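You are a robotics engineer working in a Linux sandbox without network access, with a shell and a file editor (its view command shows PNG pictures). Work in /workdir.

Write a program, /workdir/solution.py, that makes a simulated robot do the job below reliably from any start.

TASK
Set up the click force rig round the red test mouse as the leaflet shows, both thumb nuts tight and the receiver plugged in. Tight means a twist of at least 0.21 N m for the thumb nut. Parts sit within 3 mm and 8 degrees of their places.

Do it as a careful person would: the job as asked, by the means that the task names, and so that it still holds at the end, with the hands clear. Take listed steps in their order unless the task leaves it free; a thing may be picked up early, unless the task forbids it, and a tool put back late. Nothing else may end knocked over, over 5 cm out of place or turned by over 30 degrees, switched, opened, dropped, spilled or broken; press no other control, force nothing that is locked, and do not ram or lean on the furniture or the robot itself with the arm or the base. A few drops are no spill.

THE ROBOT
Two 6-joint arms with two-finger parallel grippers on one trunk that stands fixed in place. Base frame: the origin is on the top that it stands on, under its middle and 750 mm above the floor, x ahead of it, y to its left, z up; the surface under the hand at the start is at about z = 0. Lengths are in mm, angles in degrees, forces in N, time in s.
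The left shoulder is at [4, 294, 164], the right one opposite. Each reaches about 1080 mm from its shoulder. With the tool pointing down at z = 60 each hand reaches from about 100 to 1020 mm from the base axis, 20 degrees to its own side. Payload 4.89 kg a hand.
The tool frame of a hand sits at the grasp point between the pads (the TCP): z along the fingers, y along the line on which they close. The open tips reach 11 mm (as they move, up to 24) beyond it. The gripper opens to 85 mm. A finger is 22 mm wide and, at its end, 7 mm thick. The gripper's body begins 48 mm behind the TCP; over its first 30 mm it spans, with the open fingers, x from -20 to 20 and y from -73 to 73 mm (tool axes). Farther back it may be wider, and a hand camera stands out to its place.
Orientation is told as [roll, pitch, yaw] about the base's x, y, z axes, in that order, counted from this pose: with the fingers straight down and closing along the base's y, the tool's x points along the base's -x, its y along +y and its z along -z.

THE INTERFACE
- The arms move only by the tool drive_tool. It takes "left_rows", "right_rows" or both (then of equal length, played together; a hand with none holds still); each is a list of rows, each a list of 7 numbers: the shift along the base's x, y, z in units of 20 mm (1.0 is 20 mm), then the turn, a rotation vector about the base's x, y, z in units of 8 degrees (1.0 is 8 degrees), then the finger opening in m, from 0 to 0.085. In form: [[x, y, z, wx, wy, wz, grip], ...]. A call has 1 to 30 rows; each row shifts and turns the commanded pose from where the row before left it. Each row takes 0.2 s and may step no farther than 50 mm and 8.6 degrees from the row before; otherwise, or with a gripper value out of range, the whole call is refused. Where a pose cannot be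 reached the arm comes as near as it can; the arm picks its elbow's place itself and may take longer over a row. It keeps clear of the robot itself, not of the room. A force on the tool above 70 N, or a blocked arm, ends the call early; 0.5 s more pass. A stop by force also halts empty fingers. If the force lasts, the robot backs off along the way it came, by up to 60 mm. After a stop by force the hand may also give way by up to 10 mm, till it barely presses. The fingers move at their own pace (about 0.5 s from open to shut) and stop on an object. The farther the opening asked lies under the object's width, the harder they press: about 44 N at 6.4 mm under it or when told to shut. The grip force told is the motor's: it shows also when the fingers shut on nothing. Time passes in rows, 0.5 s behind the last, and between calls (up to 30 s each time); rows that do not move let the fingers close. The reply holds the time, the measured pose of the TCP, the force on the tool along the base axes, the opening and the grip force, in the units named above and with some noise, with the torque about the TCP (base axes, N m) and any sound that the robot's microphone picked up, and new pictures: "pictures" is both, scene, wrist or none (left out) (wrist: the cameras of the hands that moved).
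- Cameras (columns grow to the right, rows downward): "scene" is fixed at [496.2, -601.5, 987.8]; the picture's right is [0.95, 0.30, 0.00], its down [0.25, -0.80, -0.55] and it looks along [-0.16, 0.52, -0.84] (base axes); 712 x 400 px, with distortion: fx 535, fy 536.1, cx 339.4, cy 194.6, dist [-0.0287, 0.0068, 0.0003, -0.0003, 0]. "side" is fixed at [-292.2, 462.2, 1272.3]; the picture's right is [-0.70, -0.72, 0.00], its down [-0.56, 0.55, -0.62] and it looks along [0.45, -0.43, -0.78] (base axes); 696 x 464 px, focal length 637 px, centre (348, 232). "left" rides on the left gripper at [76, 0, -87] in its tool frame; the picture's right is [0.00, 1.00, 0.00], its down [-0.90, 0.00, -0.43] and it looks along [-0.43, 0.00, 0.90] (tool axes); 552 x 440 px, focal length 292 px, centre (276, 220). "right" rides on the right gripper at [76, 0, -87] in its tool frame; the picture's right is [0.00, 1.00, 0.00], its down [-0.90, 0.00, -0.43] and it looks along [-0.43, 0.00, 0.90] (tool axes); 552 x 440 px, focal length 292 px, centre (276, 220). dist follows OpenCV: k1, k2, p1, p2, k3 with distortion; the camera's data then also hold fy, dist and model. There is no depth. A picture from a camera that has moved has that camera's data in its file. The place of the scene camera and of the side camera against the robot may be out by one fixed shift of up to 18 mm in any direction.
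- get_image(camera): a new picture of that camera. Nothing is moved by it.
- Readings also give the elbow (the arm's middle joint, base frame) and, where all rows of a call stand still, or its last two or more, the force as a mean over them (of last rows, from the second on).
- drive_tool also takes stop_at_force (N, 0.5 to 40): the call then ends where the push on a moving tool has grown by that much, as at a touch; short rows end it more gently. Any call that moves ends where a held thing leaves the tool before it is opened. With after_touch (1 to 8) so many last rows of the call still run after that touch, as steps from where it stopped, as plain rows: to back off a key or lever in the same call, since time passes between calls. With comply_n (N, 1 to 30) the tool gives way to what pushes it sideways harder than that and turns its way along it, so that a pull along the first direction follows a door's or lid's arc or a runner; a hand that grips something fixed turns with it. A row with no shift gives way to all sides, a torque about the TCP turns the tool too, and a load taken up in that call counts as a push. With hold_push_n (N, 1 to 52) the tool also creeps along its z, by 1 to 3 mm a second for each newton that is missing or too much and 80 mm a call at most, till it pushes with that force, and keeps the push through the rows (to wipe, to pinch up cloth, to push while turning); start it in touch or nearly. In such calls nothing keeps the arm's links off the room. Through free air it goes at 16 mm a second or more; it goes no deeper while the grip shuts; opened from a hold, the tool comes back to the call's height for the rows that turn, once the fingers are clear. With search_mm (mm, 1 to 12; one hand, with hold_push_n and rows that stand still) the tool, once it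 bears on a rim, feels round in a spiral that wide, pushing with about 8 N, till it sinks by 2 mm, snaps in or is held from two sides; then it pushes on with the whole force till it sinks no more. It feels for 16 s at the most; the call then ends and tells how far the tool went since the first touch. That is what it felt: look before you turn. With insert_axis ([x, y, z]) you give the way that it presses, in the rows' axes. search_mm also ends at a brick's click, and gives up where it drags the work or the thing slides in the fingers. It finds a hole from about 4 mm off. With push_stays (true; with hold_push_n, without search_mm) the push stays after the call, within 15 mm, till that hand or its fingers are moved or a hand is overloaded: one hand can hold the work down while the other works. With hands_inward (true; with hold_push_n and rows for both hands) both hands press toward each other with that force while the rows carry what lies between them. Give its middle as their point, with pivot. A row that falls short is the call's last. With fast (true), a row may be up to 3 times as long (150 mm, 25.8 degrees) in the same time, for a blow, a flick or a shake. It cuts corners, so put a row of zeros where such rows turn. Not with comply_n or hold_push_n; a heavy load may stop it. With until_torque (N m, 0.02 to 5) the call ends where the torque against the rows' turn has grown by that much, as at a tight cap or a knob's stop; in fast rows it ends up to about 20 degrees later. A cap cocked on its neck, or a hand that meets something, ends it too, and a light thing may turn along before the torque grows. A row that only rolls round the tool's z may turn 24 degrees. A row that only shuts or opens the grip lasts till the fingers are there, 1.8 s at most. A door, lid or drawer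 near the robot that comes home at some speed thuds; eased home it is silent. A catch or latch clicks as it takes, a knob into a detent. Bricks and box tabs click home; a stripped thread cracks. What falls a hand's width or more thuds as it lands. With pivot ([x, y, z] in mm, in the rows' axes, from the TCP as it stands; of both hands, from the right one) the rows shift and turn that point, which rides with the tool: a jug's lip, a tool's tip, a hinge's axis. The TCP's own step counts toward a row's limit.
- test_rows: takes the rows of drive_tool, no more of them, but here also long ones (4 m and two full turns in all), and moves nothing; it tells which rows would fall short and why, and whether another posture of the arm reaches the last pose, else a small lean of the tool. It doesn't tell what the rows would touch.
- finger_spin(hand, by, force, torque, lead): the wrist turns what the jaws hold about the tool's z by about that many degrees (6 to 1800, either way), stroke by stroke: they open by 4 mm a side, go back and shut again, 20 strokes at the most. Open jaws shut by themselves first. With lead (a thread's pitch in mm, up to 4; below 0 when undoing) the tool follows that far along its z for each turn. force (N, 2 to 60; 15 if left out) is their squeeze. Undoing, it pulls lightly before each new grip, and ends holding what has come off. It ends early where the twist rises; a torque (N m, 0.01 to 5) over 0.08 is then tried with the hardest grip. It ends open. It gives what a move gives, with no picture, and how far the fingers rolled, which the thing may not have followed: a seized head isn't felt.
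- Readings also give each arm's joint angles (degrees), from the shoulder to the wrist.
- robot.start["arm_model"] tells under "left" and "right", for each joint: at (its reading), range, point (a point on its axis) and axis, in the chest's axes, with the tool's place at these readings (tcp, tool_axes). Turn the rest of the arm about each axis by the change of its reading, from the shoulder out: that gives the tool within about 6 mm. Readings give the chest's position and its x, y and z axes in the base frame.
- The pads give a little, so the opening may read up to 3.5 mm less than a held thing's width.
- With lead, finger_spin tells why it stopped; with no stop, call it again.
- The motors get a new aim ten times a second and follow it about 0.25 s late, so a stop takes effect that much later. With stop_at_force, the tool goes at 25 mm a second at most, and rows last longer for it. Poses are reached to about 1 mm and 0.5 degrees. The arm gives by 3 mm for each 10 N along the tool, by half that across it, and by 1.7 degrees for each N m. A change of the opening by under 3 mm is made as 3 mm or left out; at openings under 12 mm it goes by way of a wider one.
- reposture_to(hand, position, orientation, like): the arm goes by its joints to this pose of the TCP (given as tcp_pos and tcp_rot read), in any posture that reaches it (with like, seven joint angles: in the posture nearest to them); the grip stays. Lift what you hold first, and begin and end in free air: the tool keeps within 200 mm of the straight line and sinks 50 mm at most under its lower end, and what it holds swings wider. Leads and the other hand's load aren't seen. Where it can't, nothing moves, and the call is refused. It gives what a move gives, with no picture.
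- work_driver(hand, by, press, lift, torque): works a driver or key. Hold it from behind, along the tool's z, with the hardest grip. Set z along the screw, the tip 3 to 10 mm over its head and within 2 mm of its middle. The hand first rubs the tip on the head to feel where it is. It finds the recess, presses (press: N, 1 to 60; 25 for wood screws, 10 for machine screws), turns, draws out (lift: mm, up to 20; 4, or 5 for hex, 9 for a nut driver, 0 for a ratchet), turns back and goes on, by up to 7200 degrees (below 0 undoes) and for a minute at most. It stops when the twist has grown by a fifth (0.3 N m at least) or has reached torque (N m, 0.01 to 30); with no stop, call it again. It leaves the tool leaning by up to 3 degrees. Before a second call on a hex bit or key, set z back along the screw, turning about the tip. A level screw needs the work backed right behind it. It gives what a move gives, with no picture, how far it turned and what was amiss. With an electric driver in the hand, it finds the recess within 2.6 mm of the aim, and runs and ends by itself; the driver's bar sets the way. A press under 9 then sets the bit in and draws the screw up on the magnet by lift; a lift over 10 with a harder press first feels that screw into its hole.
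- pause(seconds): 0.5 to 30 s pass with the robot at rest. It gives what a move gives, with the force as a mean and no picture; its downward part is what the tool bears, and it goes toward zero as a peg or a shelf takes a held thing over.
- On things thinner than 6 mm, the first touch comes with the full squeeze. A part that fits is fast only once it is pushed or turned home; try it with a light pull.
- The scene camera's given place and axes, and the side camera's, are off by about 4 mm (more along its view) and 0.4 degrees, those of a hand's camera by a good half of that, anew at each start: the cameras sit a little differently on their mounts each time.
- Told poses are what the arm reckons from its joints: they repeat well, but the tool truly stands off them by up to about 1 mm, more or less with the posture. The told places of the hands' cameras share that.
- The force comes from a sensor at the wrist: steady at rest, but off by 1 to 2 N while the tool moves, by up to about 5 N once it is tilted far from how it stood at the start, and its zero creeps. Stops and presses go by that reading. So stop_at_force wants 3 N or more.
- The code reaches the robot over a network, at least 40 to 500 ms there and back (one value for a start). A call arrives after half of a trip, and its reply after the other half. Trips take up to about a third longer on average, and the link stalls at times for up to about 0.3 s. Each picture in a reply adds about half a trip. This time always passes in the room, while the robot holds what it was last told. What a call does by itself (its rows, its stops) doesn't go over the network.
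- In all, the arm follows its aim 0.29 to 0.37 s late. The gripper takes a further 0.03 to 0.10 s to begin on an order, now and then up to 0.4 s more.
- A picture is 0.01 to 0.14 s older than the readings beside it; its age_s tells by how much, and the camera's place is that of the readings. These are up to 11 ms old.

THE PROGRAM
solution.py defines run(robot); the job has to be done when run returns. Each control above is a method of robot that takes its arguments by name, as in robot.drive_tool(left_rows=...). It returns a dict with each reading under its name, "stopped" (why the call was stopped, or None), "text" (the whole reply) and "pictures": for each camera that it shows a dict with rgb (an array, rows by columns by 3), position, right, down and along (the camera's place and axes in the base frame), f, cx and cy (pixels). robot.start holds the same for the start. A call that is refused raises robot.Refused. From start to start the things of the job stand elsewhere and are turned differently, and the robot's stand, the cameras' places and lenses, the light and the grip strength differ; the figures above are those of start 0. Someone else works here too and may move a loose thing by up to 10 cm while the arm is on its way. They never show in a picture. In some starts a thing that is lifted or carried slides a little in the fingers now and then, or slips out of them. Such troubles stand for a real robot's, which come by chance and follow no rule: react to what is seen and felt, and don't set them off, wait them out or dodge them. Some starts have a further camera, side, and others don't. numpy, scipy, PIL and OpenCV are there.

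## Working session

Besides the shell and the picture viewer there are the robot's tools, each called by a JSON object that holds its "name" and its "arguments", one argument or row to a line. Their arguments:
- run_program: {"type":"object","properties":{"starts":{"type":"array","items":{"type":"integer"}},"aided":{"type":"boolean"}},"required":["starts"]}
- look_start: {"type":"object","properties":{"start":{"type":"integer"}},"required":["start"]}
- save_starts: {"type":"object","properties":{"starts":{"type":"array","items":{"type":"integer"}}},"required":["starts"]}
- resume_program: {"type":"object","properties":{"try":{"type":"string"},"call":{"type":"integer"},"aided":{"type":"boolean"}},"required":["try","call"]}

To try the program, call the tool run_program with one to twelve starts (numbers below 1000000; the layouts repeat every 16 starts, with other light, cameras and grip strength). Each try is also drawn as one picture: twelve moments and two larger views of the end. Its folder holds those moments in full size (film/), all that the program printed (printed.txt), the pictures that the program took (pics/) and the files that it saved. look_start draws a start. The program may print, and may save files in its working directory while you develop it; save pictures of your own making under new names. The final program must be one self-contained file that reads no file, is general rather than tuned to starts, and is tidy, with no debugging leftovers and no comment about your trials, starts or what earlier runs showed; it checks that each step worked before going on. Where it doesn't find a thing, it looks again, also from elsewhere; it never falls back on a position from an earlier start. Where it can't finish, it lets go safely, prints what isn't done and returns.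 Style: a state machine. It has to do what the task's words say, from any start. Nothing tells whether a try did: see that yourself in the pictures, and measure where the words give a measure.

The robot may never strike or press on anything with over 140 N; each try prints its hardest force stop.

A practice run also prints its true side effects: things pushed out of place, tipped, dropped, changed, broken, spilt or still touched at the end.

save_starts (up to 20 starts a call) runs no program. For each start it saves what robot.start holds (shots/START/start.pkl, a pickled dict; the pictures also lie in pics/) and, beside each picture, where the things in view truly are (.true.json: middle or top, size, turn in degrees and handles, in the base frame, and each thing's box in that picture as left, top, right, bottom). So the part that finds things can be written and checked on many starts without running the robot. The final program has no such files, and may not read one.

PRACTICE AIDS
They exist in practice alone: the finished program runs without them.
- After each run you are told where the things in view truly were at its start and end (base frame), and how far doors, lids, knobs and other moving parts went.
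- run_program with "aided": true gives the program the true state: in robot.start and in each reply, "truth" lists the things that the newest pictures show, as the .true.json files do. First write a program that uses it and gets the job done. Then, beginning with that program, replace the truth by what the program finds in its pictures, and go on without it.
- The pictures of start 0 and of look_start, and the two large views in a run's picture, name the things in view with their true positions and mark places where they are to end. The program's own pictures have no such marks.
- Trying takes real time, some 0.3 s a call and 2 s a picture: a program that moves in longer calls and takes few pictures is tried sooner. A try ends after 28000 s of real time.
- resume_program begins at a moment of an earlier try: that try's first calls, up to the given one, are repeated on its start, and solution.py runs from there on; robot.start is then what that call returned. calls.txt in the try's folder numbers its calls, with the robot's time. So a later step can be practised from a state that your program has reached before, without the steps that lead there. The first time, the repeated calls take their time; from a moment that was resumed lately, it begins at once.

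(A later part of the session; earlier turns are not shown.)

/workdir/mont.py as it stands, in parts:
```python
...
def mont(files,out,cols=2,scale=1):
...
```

View /workdir/v/end44.png

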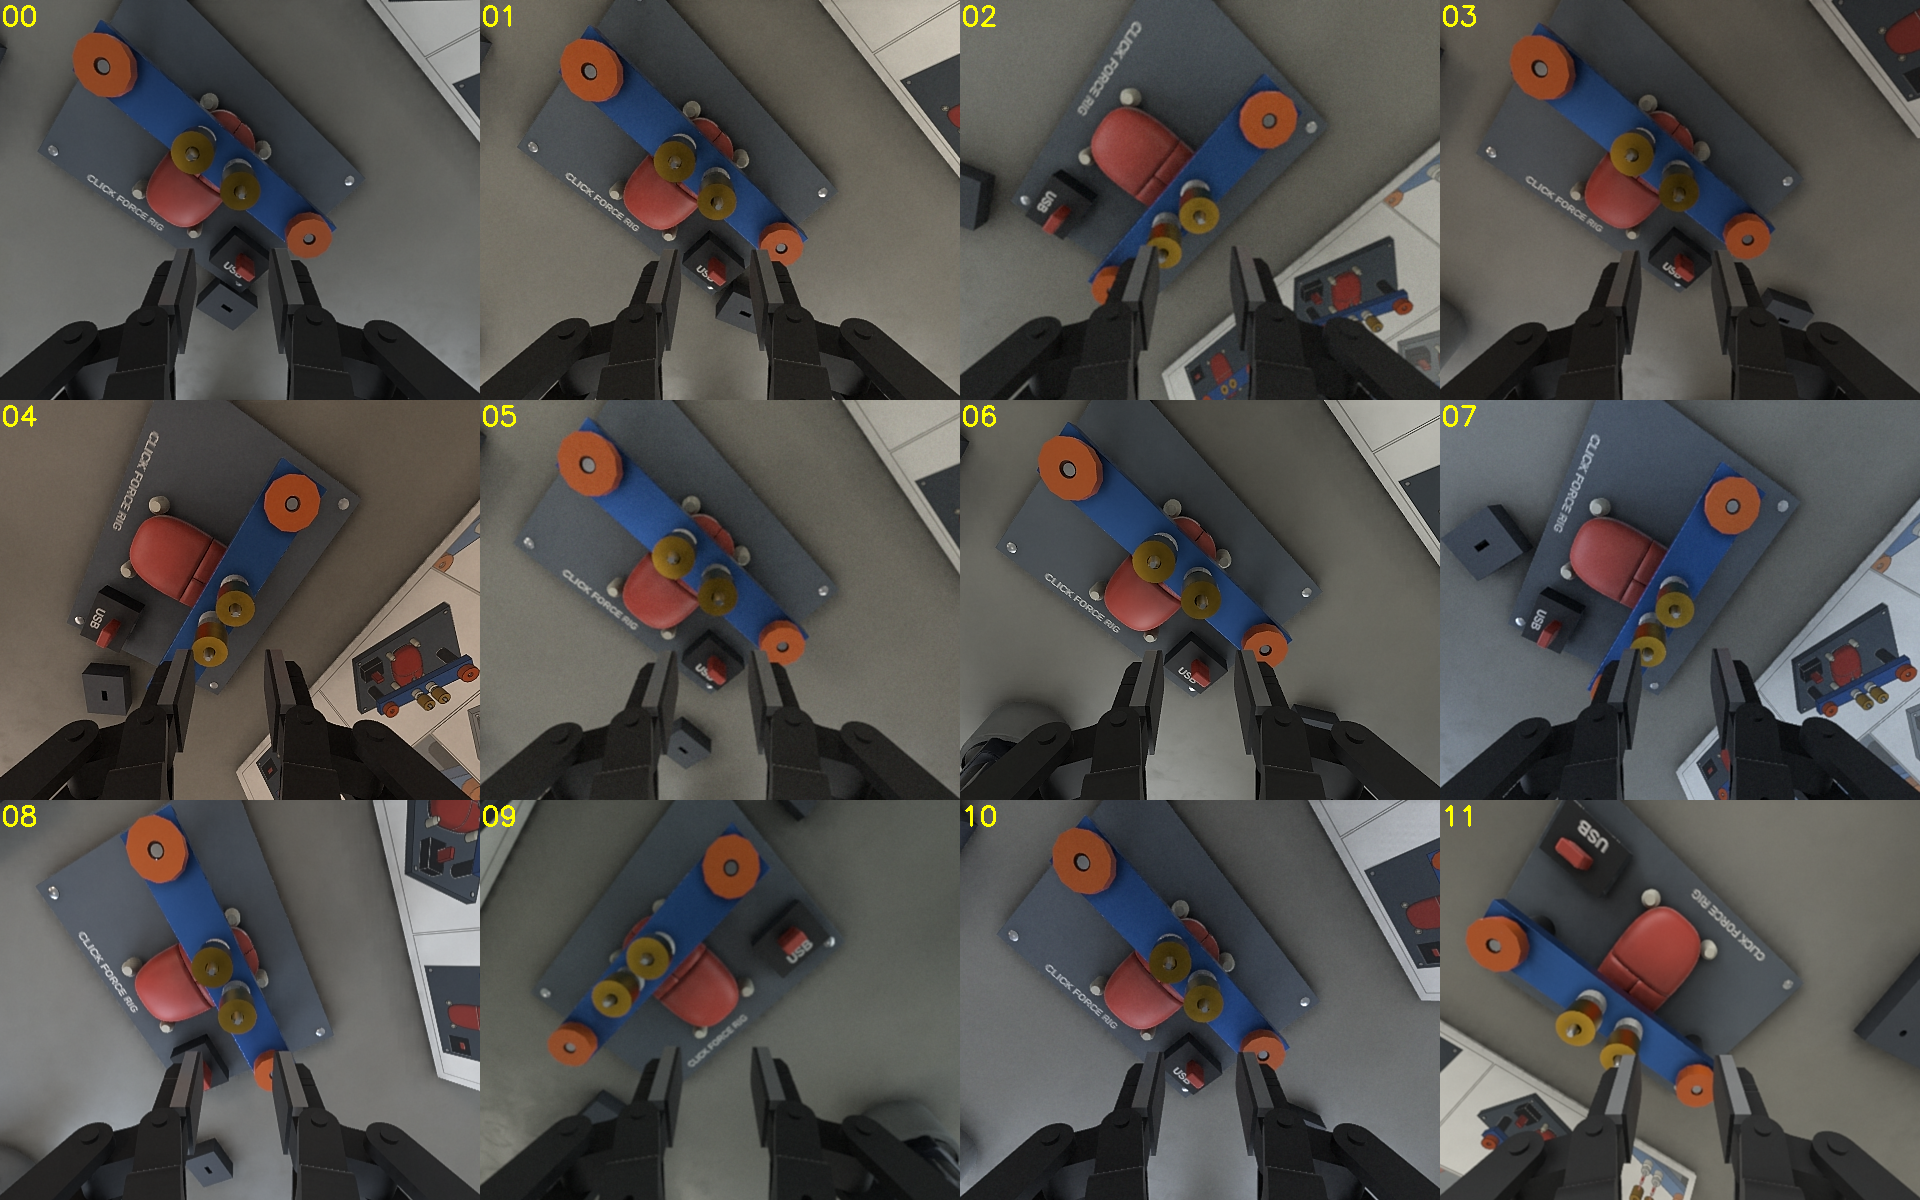

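```bash
cd /workdir && cmp solution.py clean_b44.py && echo same && wc -l solution.py && ls runs/044_start3207 && ls runs/044_start3207/pics | grep png | tail -30 && ls runs/044_start3209/pics | grep png | tail -30 && cat mont.py
```

```text
same
2394 solution.py
calls.txt
film
film.png
pics
printed.txt
solution.py
547_left.png
553_left.png
555_left.png
566_left.png
568_left.png
570_left.png
578_left.png
587_left.png
597_left.png
607_left.png
613_left.png
617_left.png
619_left.png
623_left.png
627_left.png
629_left.png
639_left.png
641_left.png
644_left.png
646_left.png
650_right.png
655_right.png
659_right.png
661_right.png
671_right.png
673_right.png
676_right.png
678_right.png
681_right.png
683_right.png
510_right.png
512_right.png
522_right.png
524_right.png
526_right.png
538_right.png
548_right.png
556_right.png
566_right.png
572_right.png
576_right.png
578_right.png
588_right.png
590_right.png
593_right.png
595_right.png
597_right.png
603_right.png
608_right.png
610_right.png
622_right.png
624_right.png
627_right.png
629_right.png
632_right.png
634_right.png
637_right.png
639_right.png
642_right.png
644_right.png
import sys,cv2,numpy as np
def mont(files,out,cols=2,scale=1):
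    ims=[cv2.imread(f) if isinstance(f,str) else f for f in files]
    ims=[cv2.resize(i,None,fx=scale,fy=scale,interpolation=cv2.INTER_CUBIC) if scale!=1 else i for i in ims]
    h=max(i.shape[0] for i in ims);w=max(i.shape[1] for i in ims)
    rows=(len(ims)+cols-1)//cols
    M=np.zeros((rows*h,cols*w,3),np.uint8)
    for k,i in enumerate(ims):
        M[k//cols*h:k//cols*h+i.shape[0],k%cols*w:k%cols*w+i.shape[1]]=i
    cv2.imwrite(out,M)
if __name__=='__main__':
    mont(sys.argv[4:],sys.argv[1],int(sys.argv[2]),float(sys.argv[3]))
```

```bash
cd /workdir && cat runs/044_start3207/printed.txt; echo ------; cat runs/044_start3209/printed.txt; ls runs/044_start3207/film runs/044_start3209/film
```

```text
thumb nut 1: the fingers did not close on the part
plunger 2: the part does not come up: stopped in row 10 (left hand): the held thing left the tool
weight 1: the part does not come up: stopped in row 9 (left hand): the held thing left the tool
The rig is set up.
------
The rig is set up.
runs/044_start3207/film:
00_0s.png
01_38s.png
02_69s.png
03_140s.png
04_196s.png
05_278s.png
06_347s.png
07_488s.png
08_754s.png
09_1079s.png
10_1197s.png
11_1394s.png

runs/044_start3209/film:
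00_0s.png
01_40s.png
02_73s.png
03_143s.png
04_177s.png
05_250s.png
06_319s.png
07_446s.png
08_639s.png
09_981s.png
10_1150s.png
11_1339s.png
```

```bash
cd /workdir && A=runs/044_start3207/pics; B=runs/044_start3209/pics; python3 mont.py v/pins44.png 4 0.9 $A/671_right.png $A/673_right.png $A/676_right.png $A/678_right.png $A/644_left.png $A/646_left.png $B/627_right.png $B/629_right.png $B/634_right.png $B/637_right.png $B/639_right.png $B/642_right.png
```

```text
(no output)
```

View /workdir/v/pins44.png

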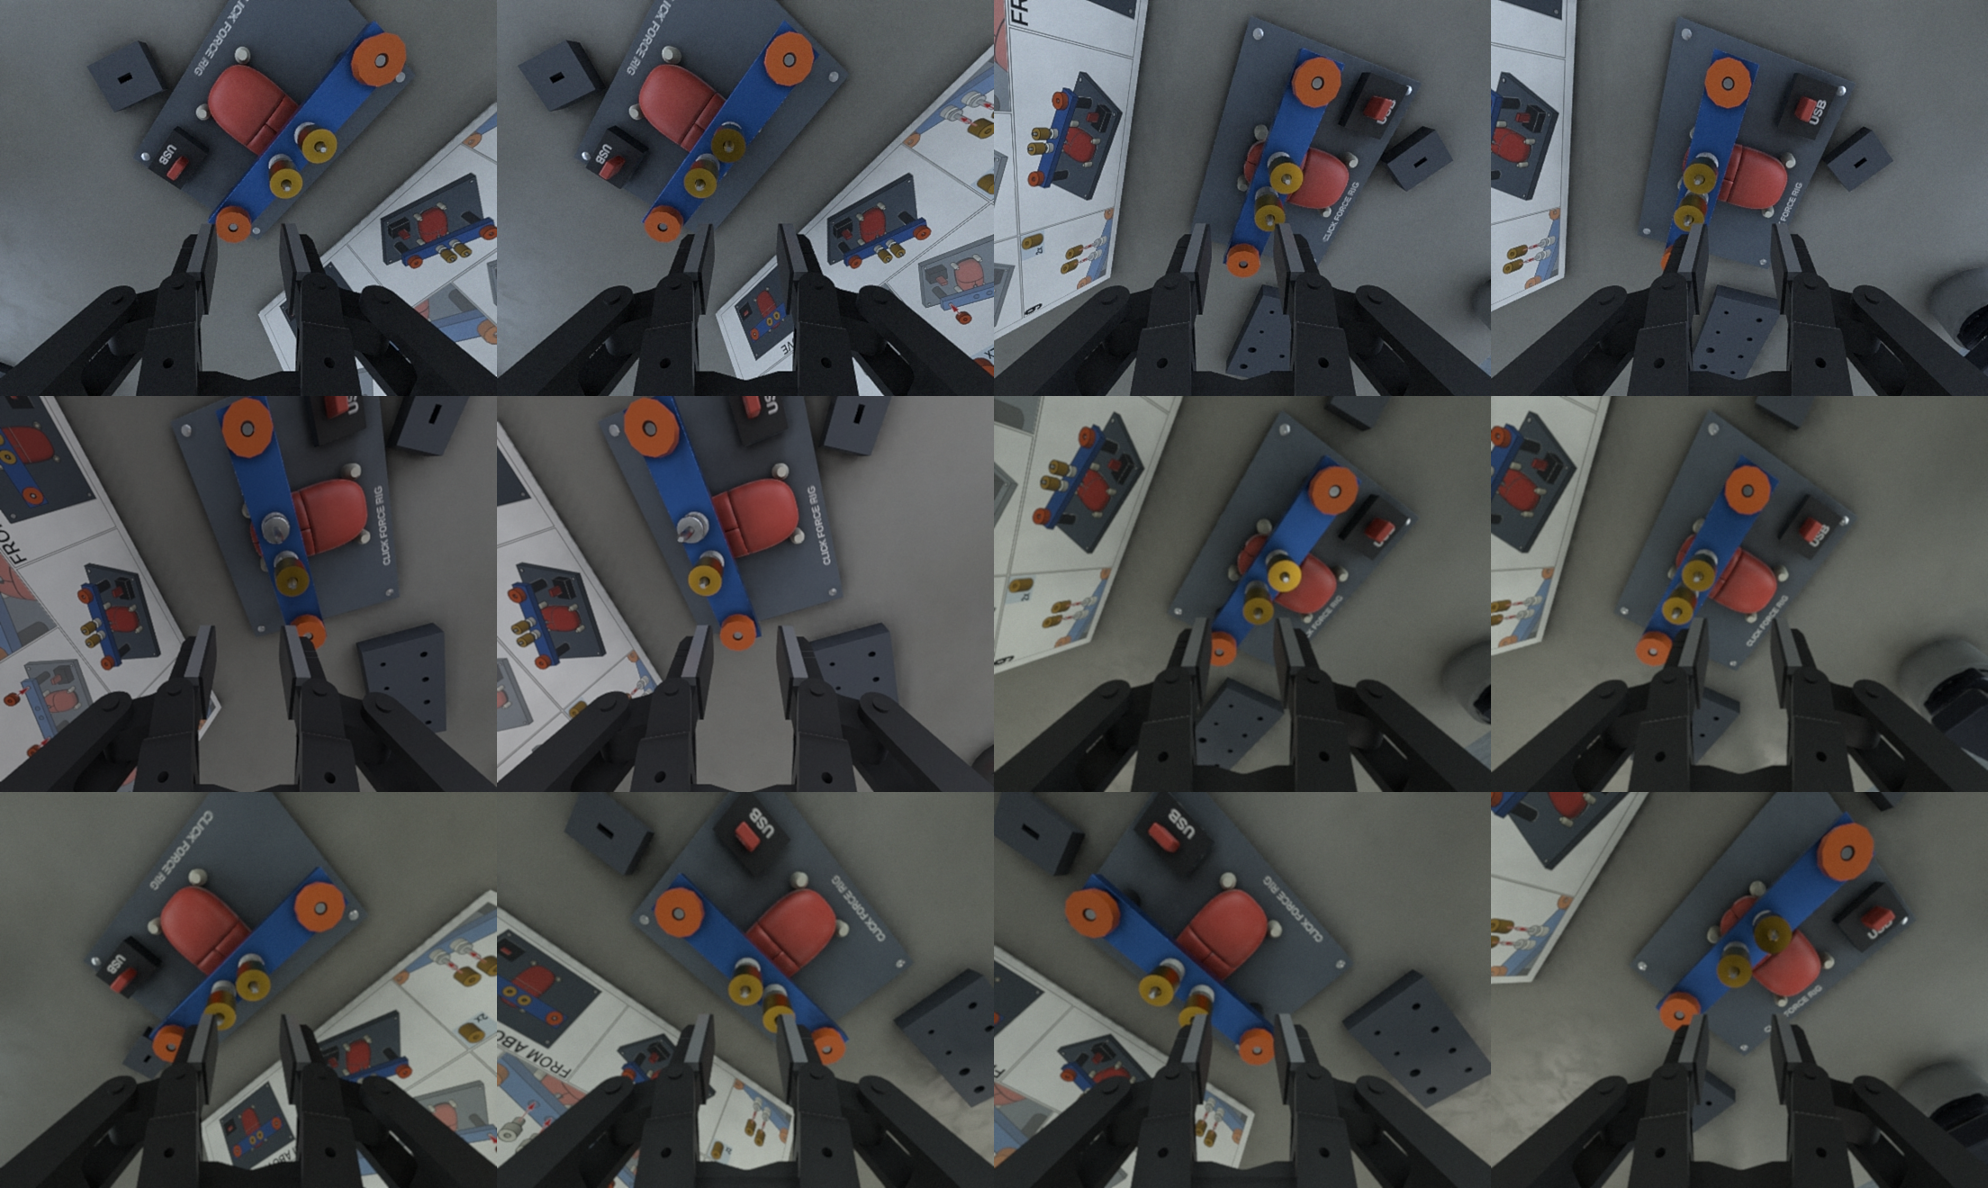

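```bash
cd /workdir && python3 -c "
import cv2
from mont import mont
a=cv2.imread('runs/044_start3207/pics/676_right.png')[90:290,230:450]
b=cv2.imread('runs/044_start3209/pics/627_right.png')[90:290,220:440]
mont([a,b],'v/pins44z.png',2,4)
" && python3 -m py_compile solution.py && cmp solution.py runs/044_start3211/solution.py && echo 'solution.py is the tried one' && grep -nE "open\(|imread|imwrite|pickle|truth|np\.load" solution.py
```

```text
solution.py is the tried one
1382:    def reopen(self):
1916:            step.reopen()
2114:                    step.guide.reopen()
2342:            step.reopen()
```

View /workdir/v/pins44z.png

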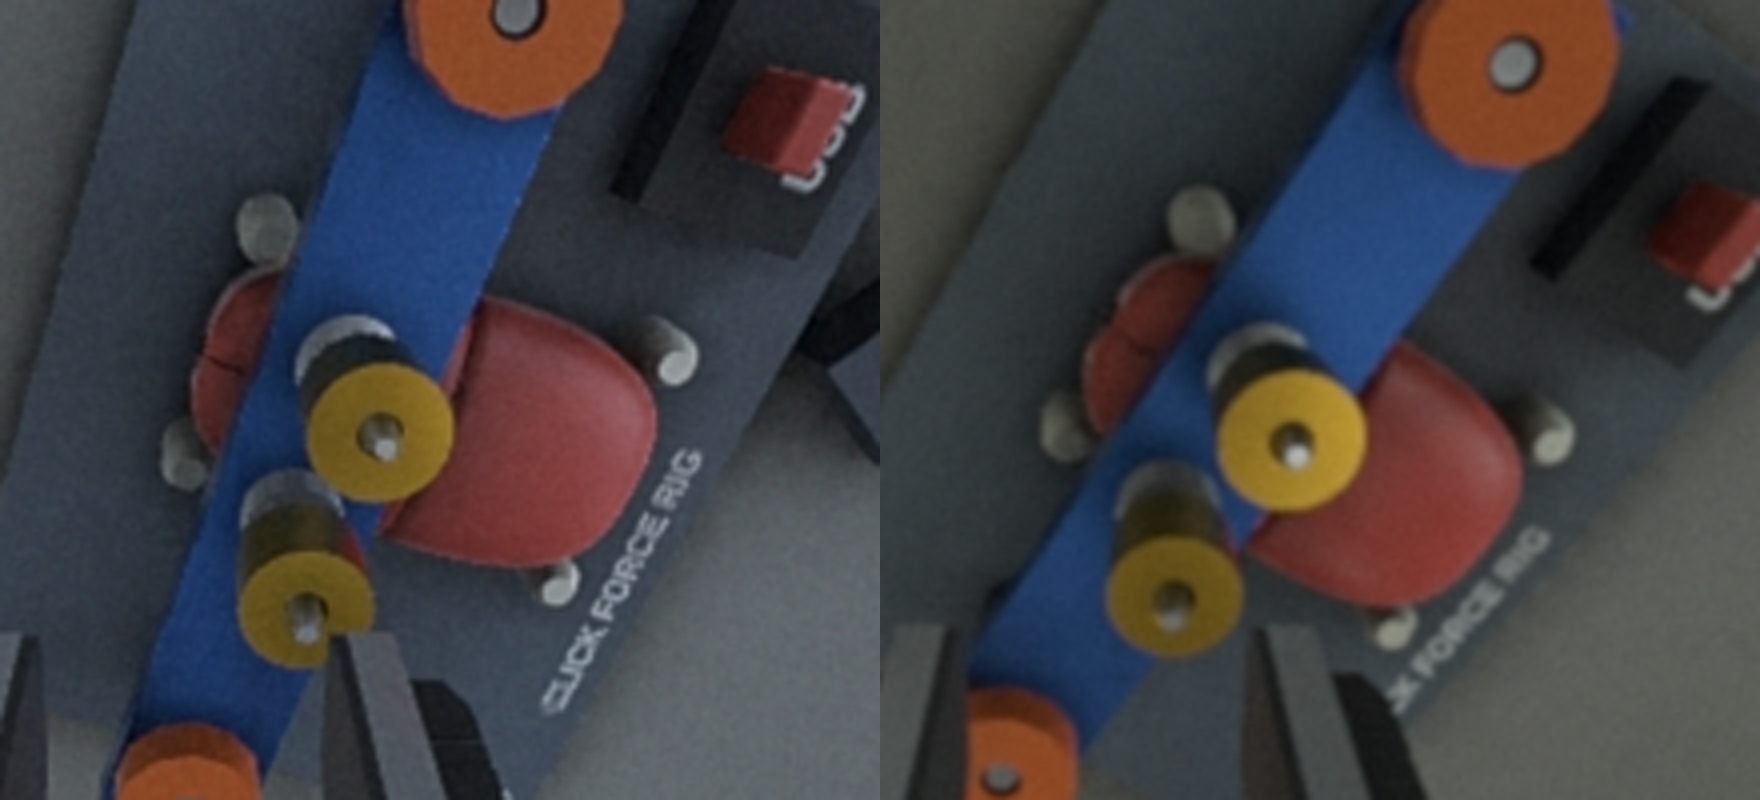

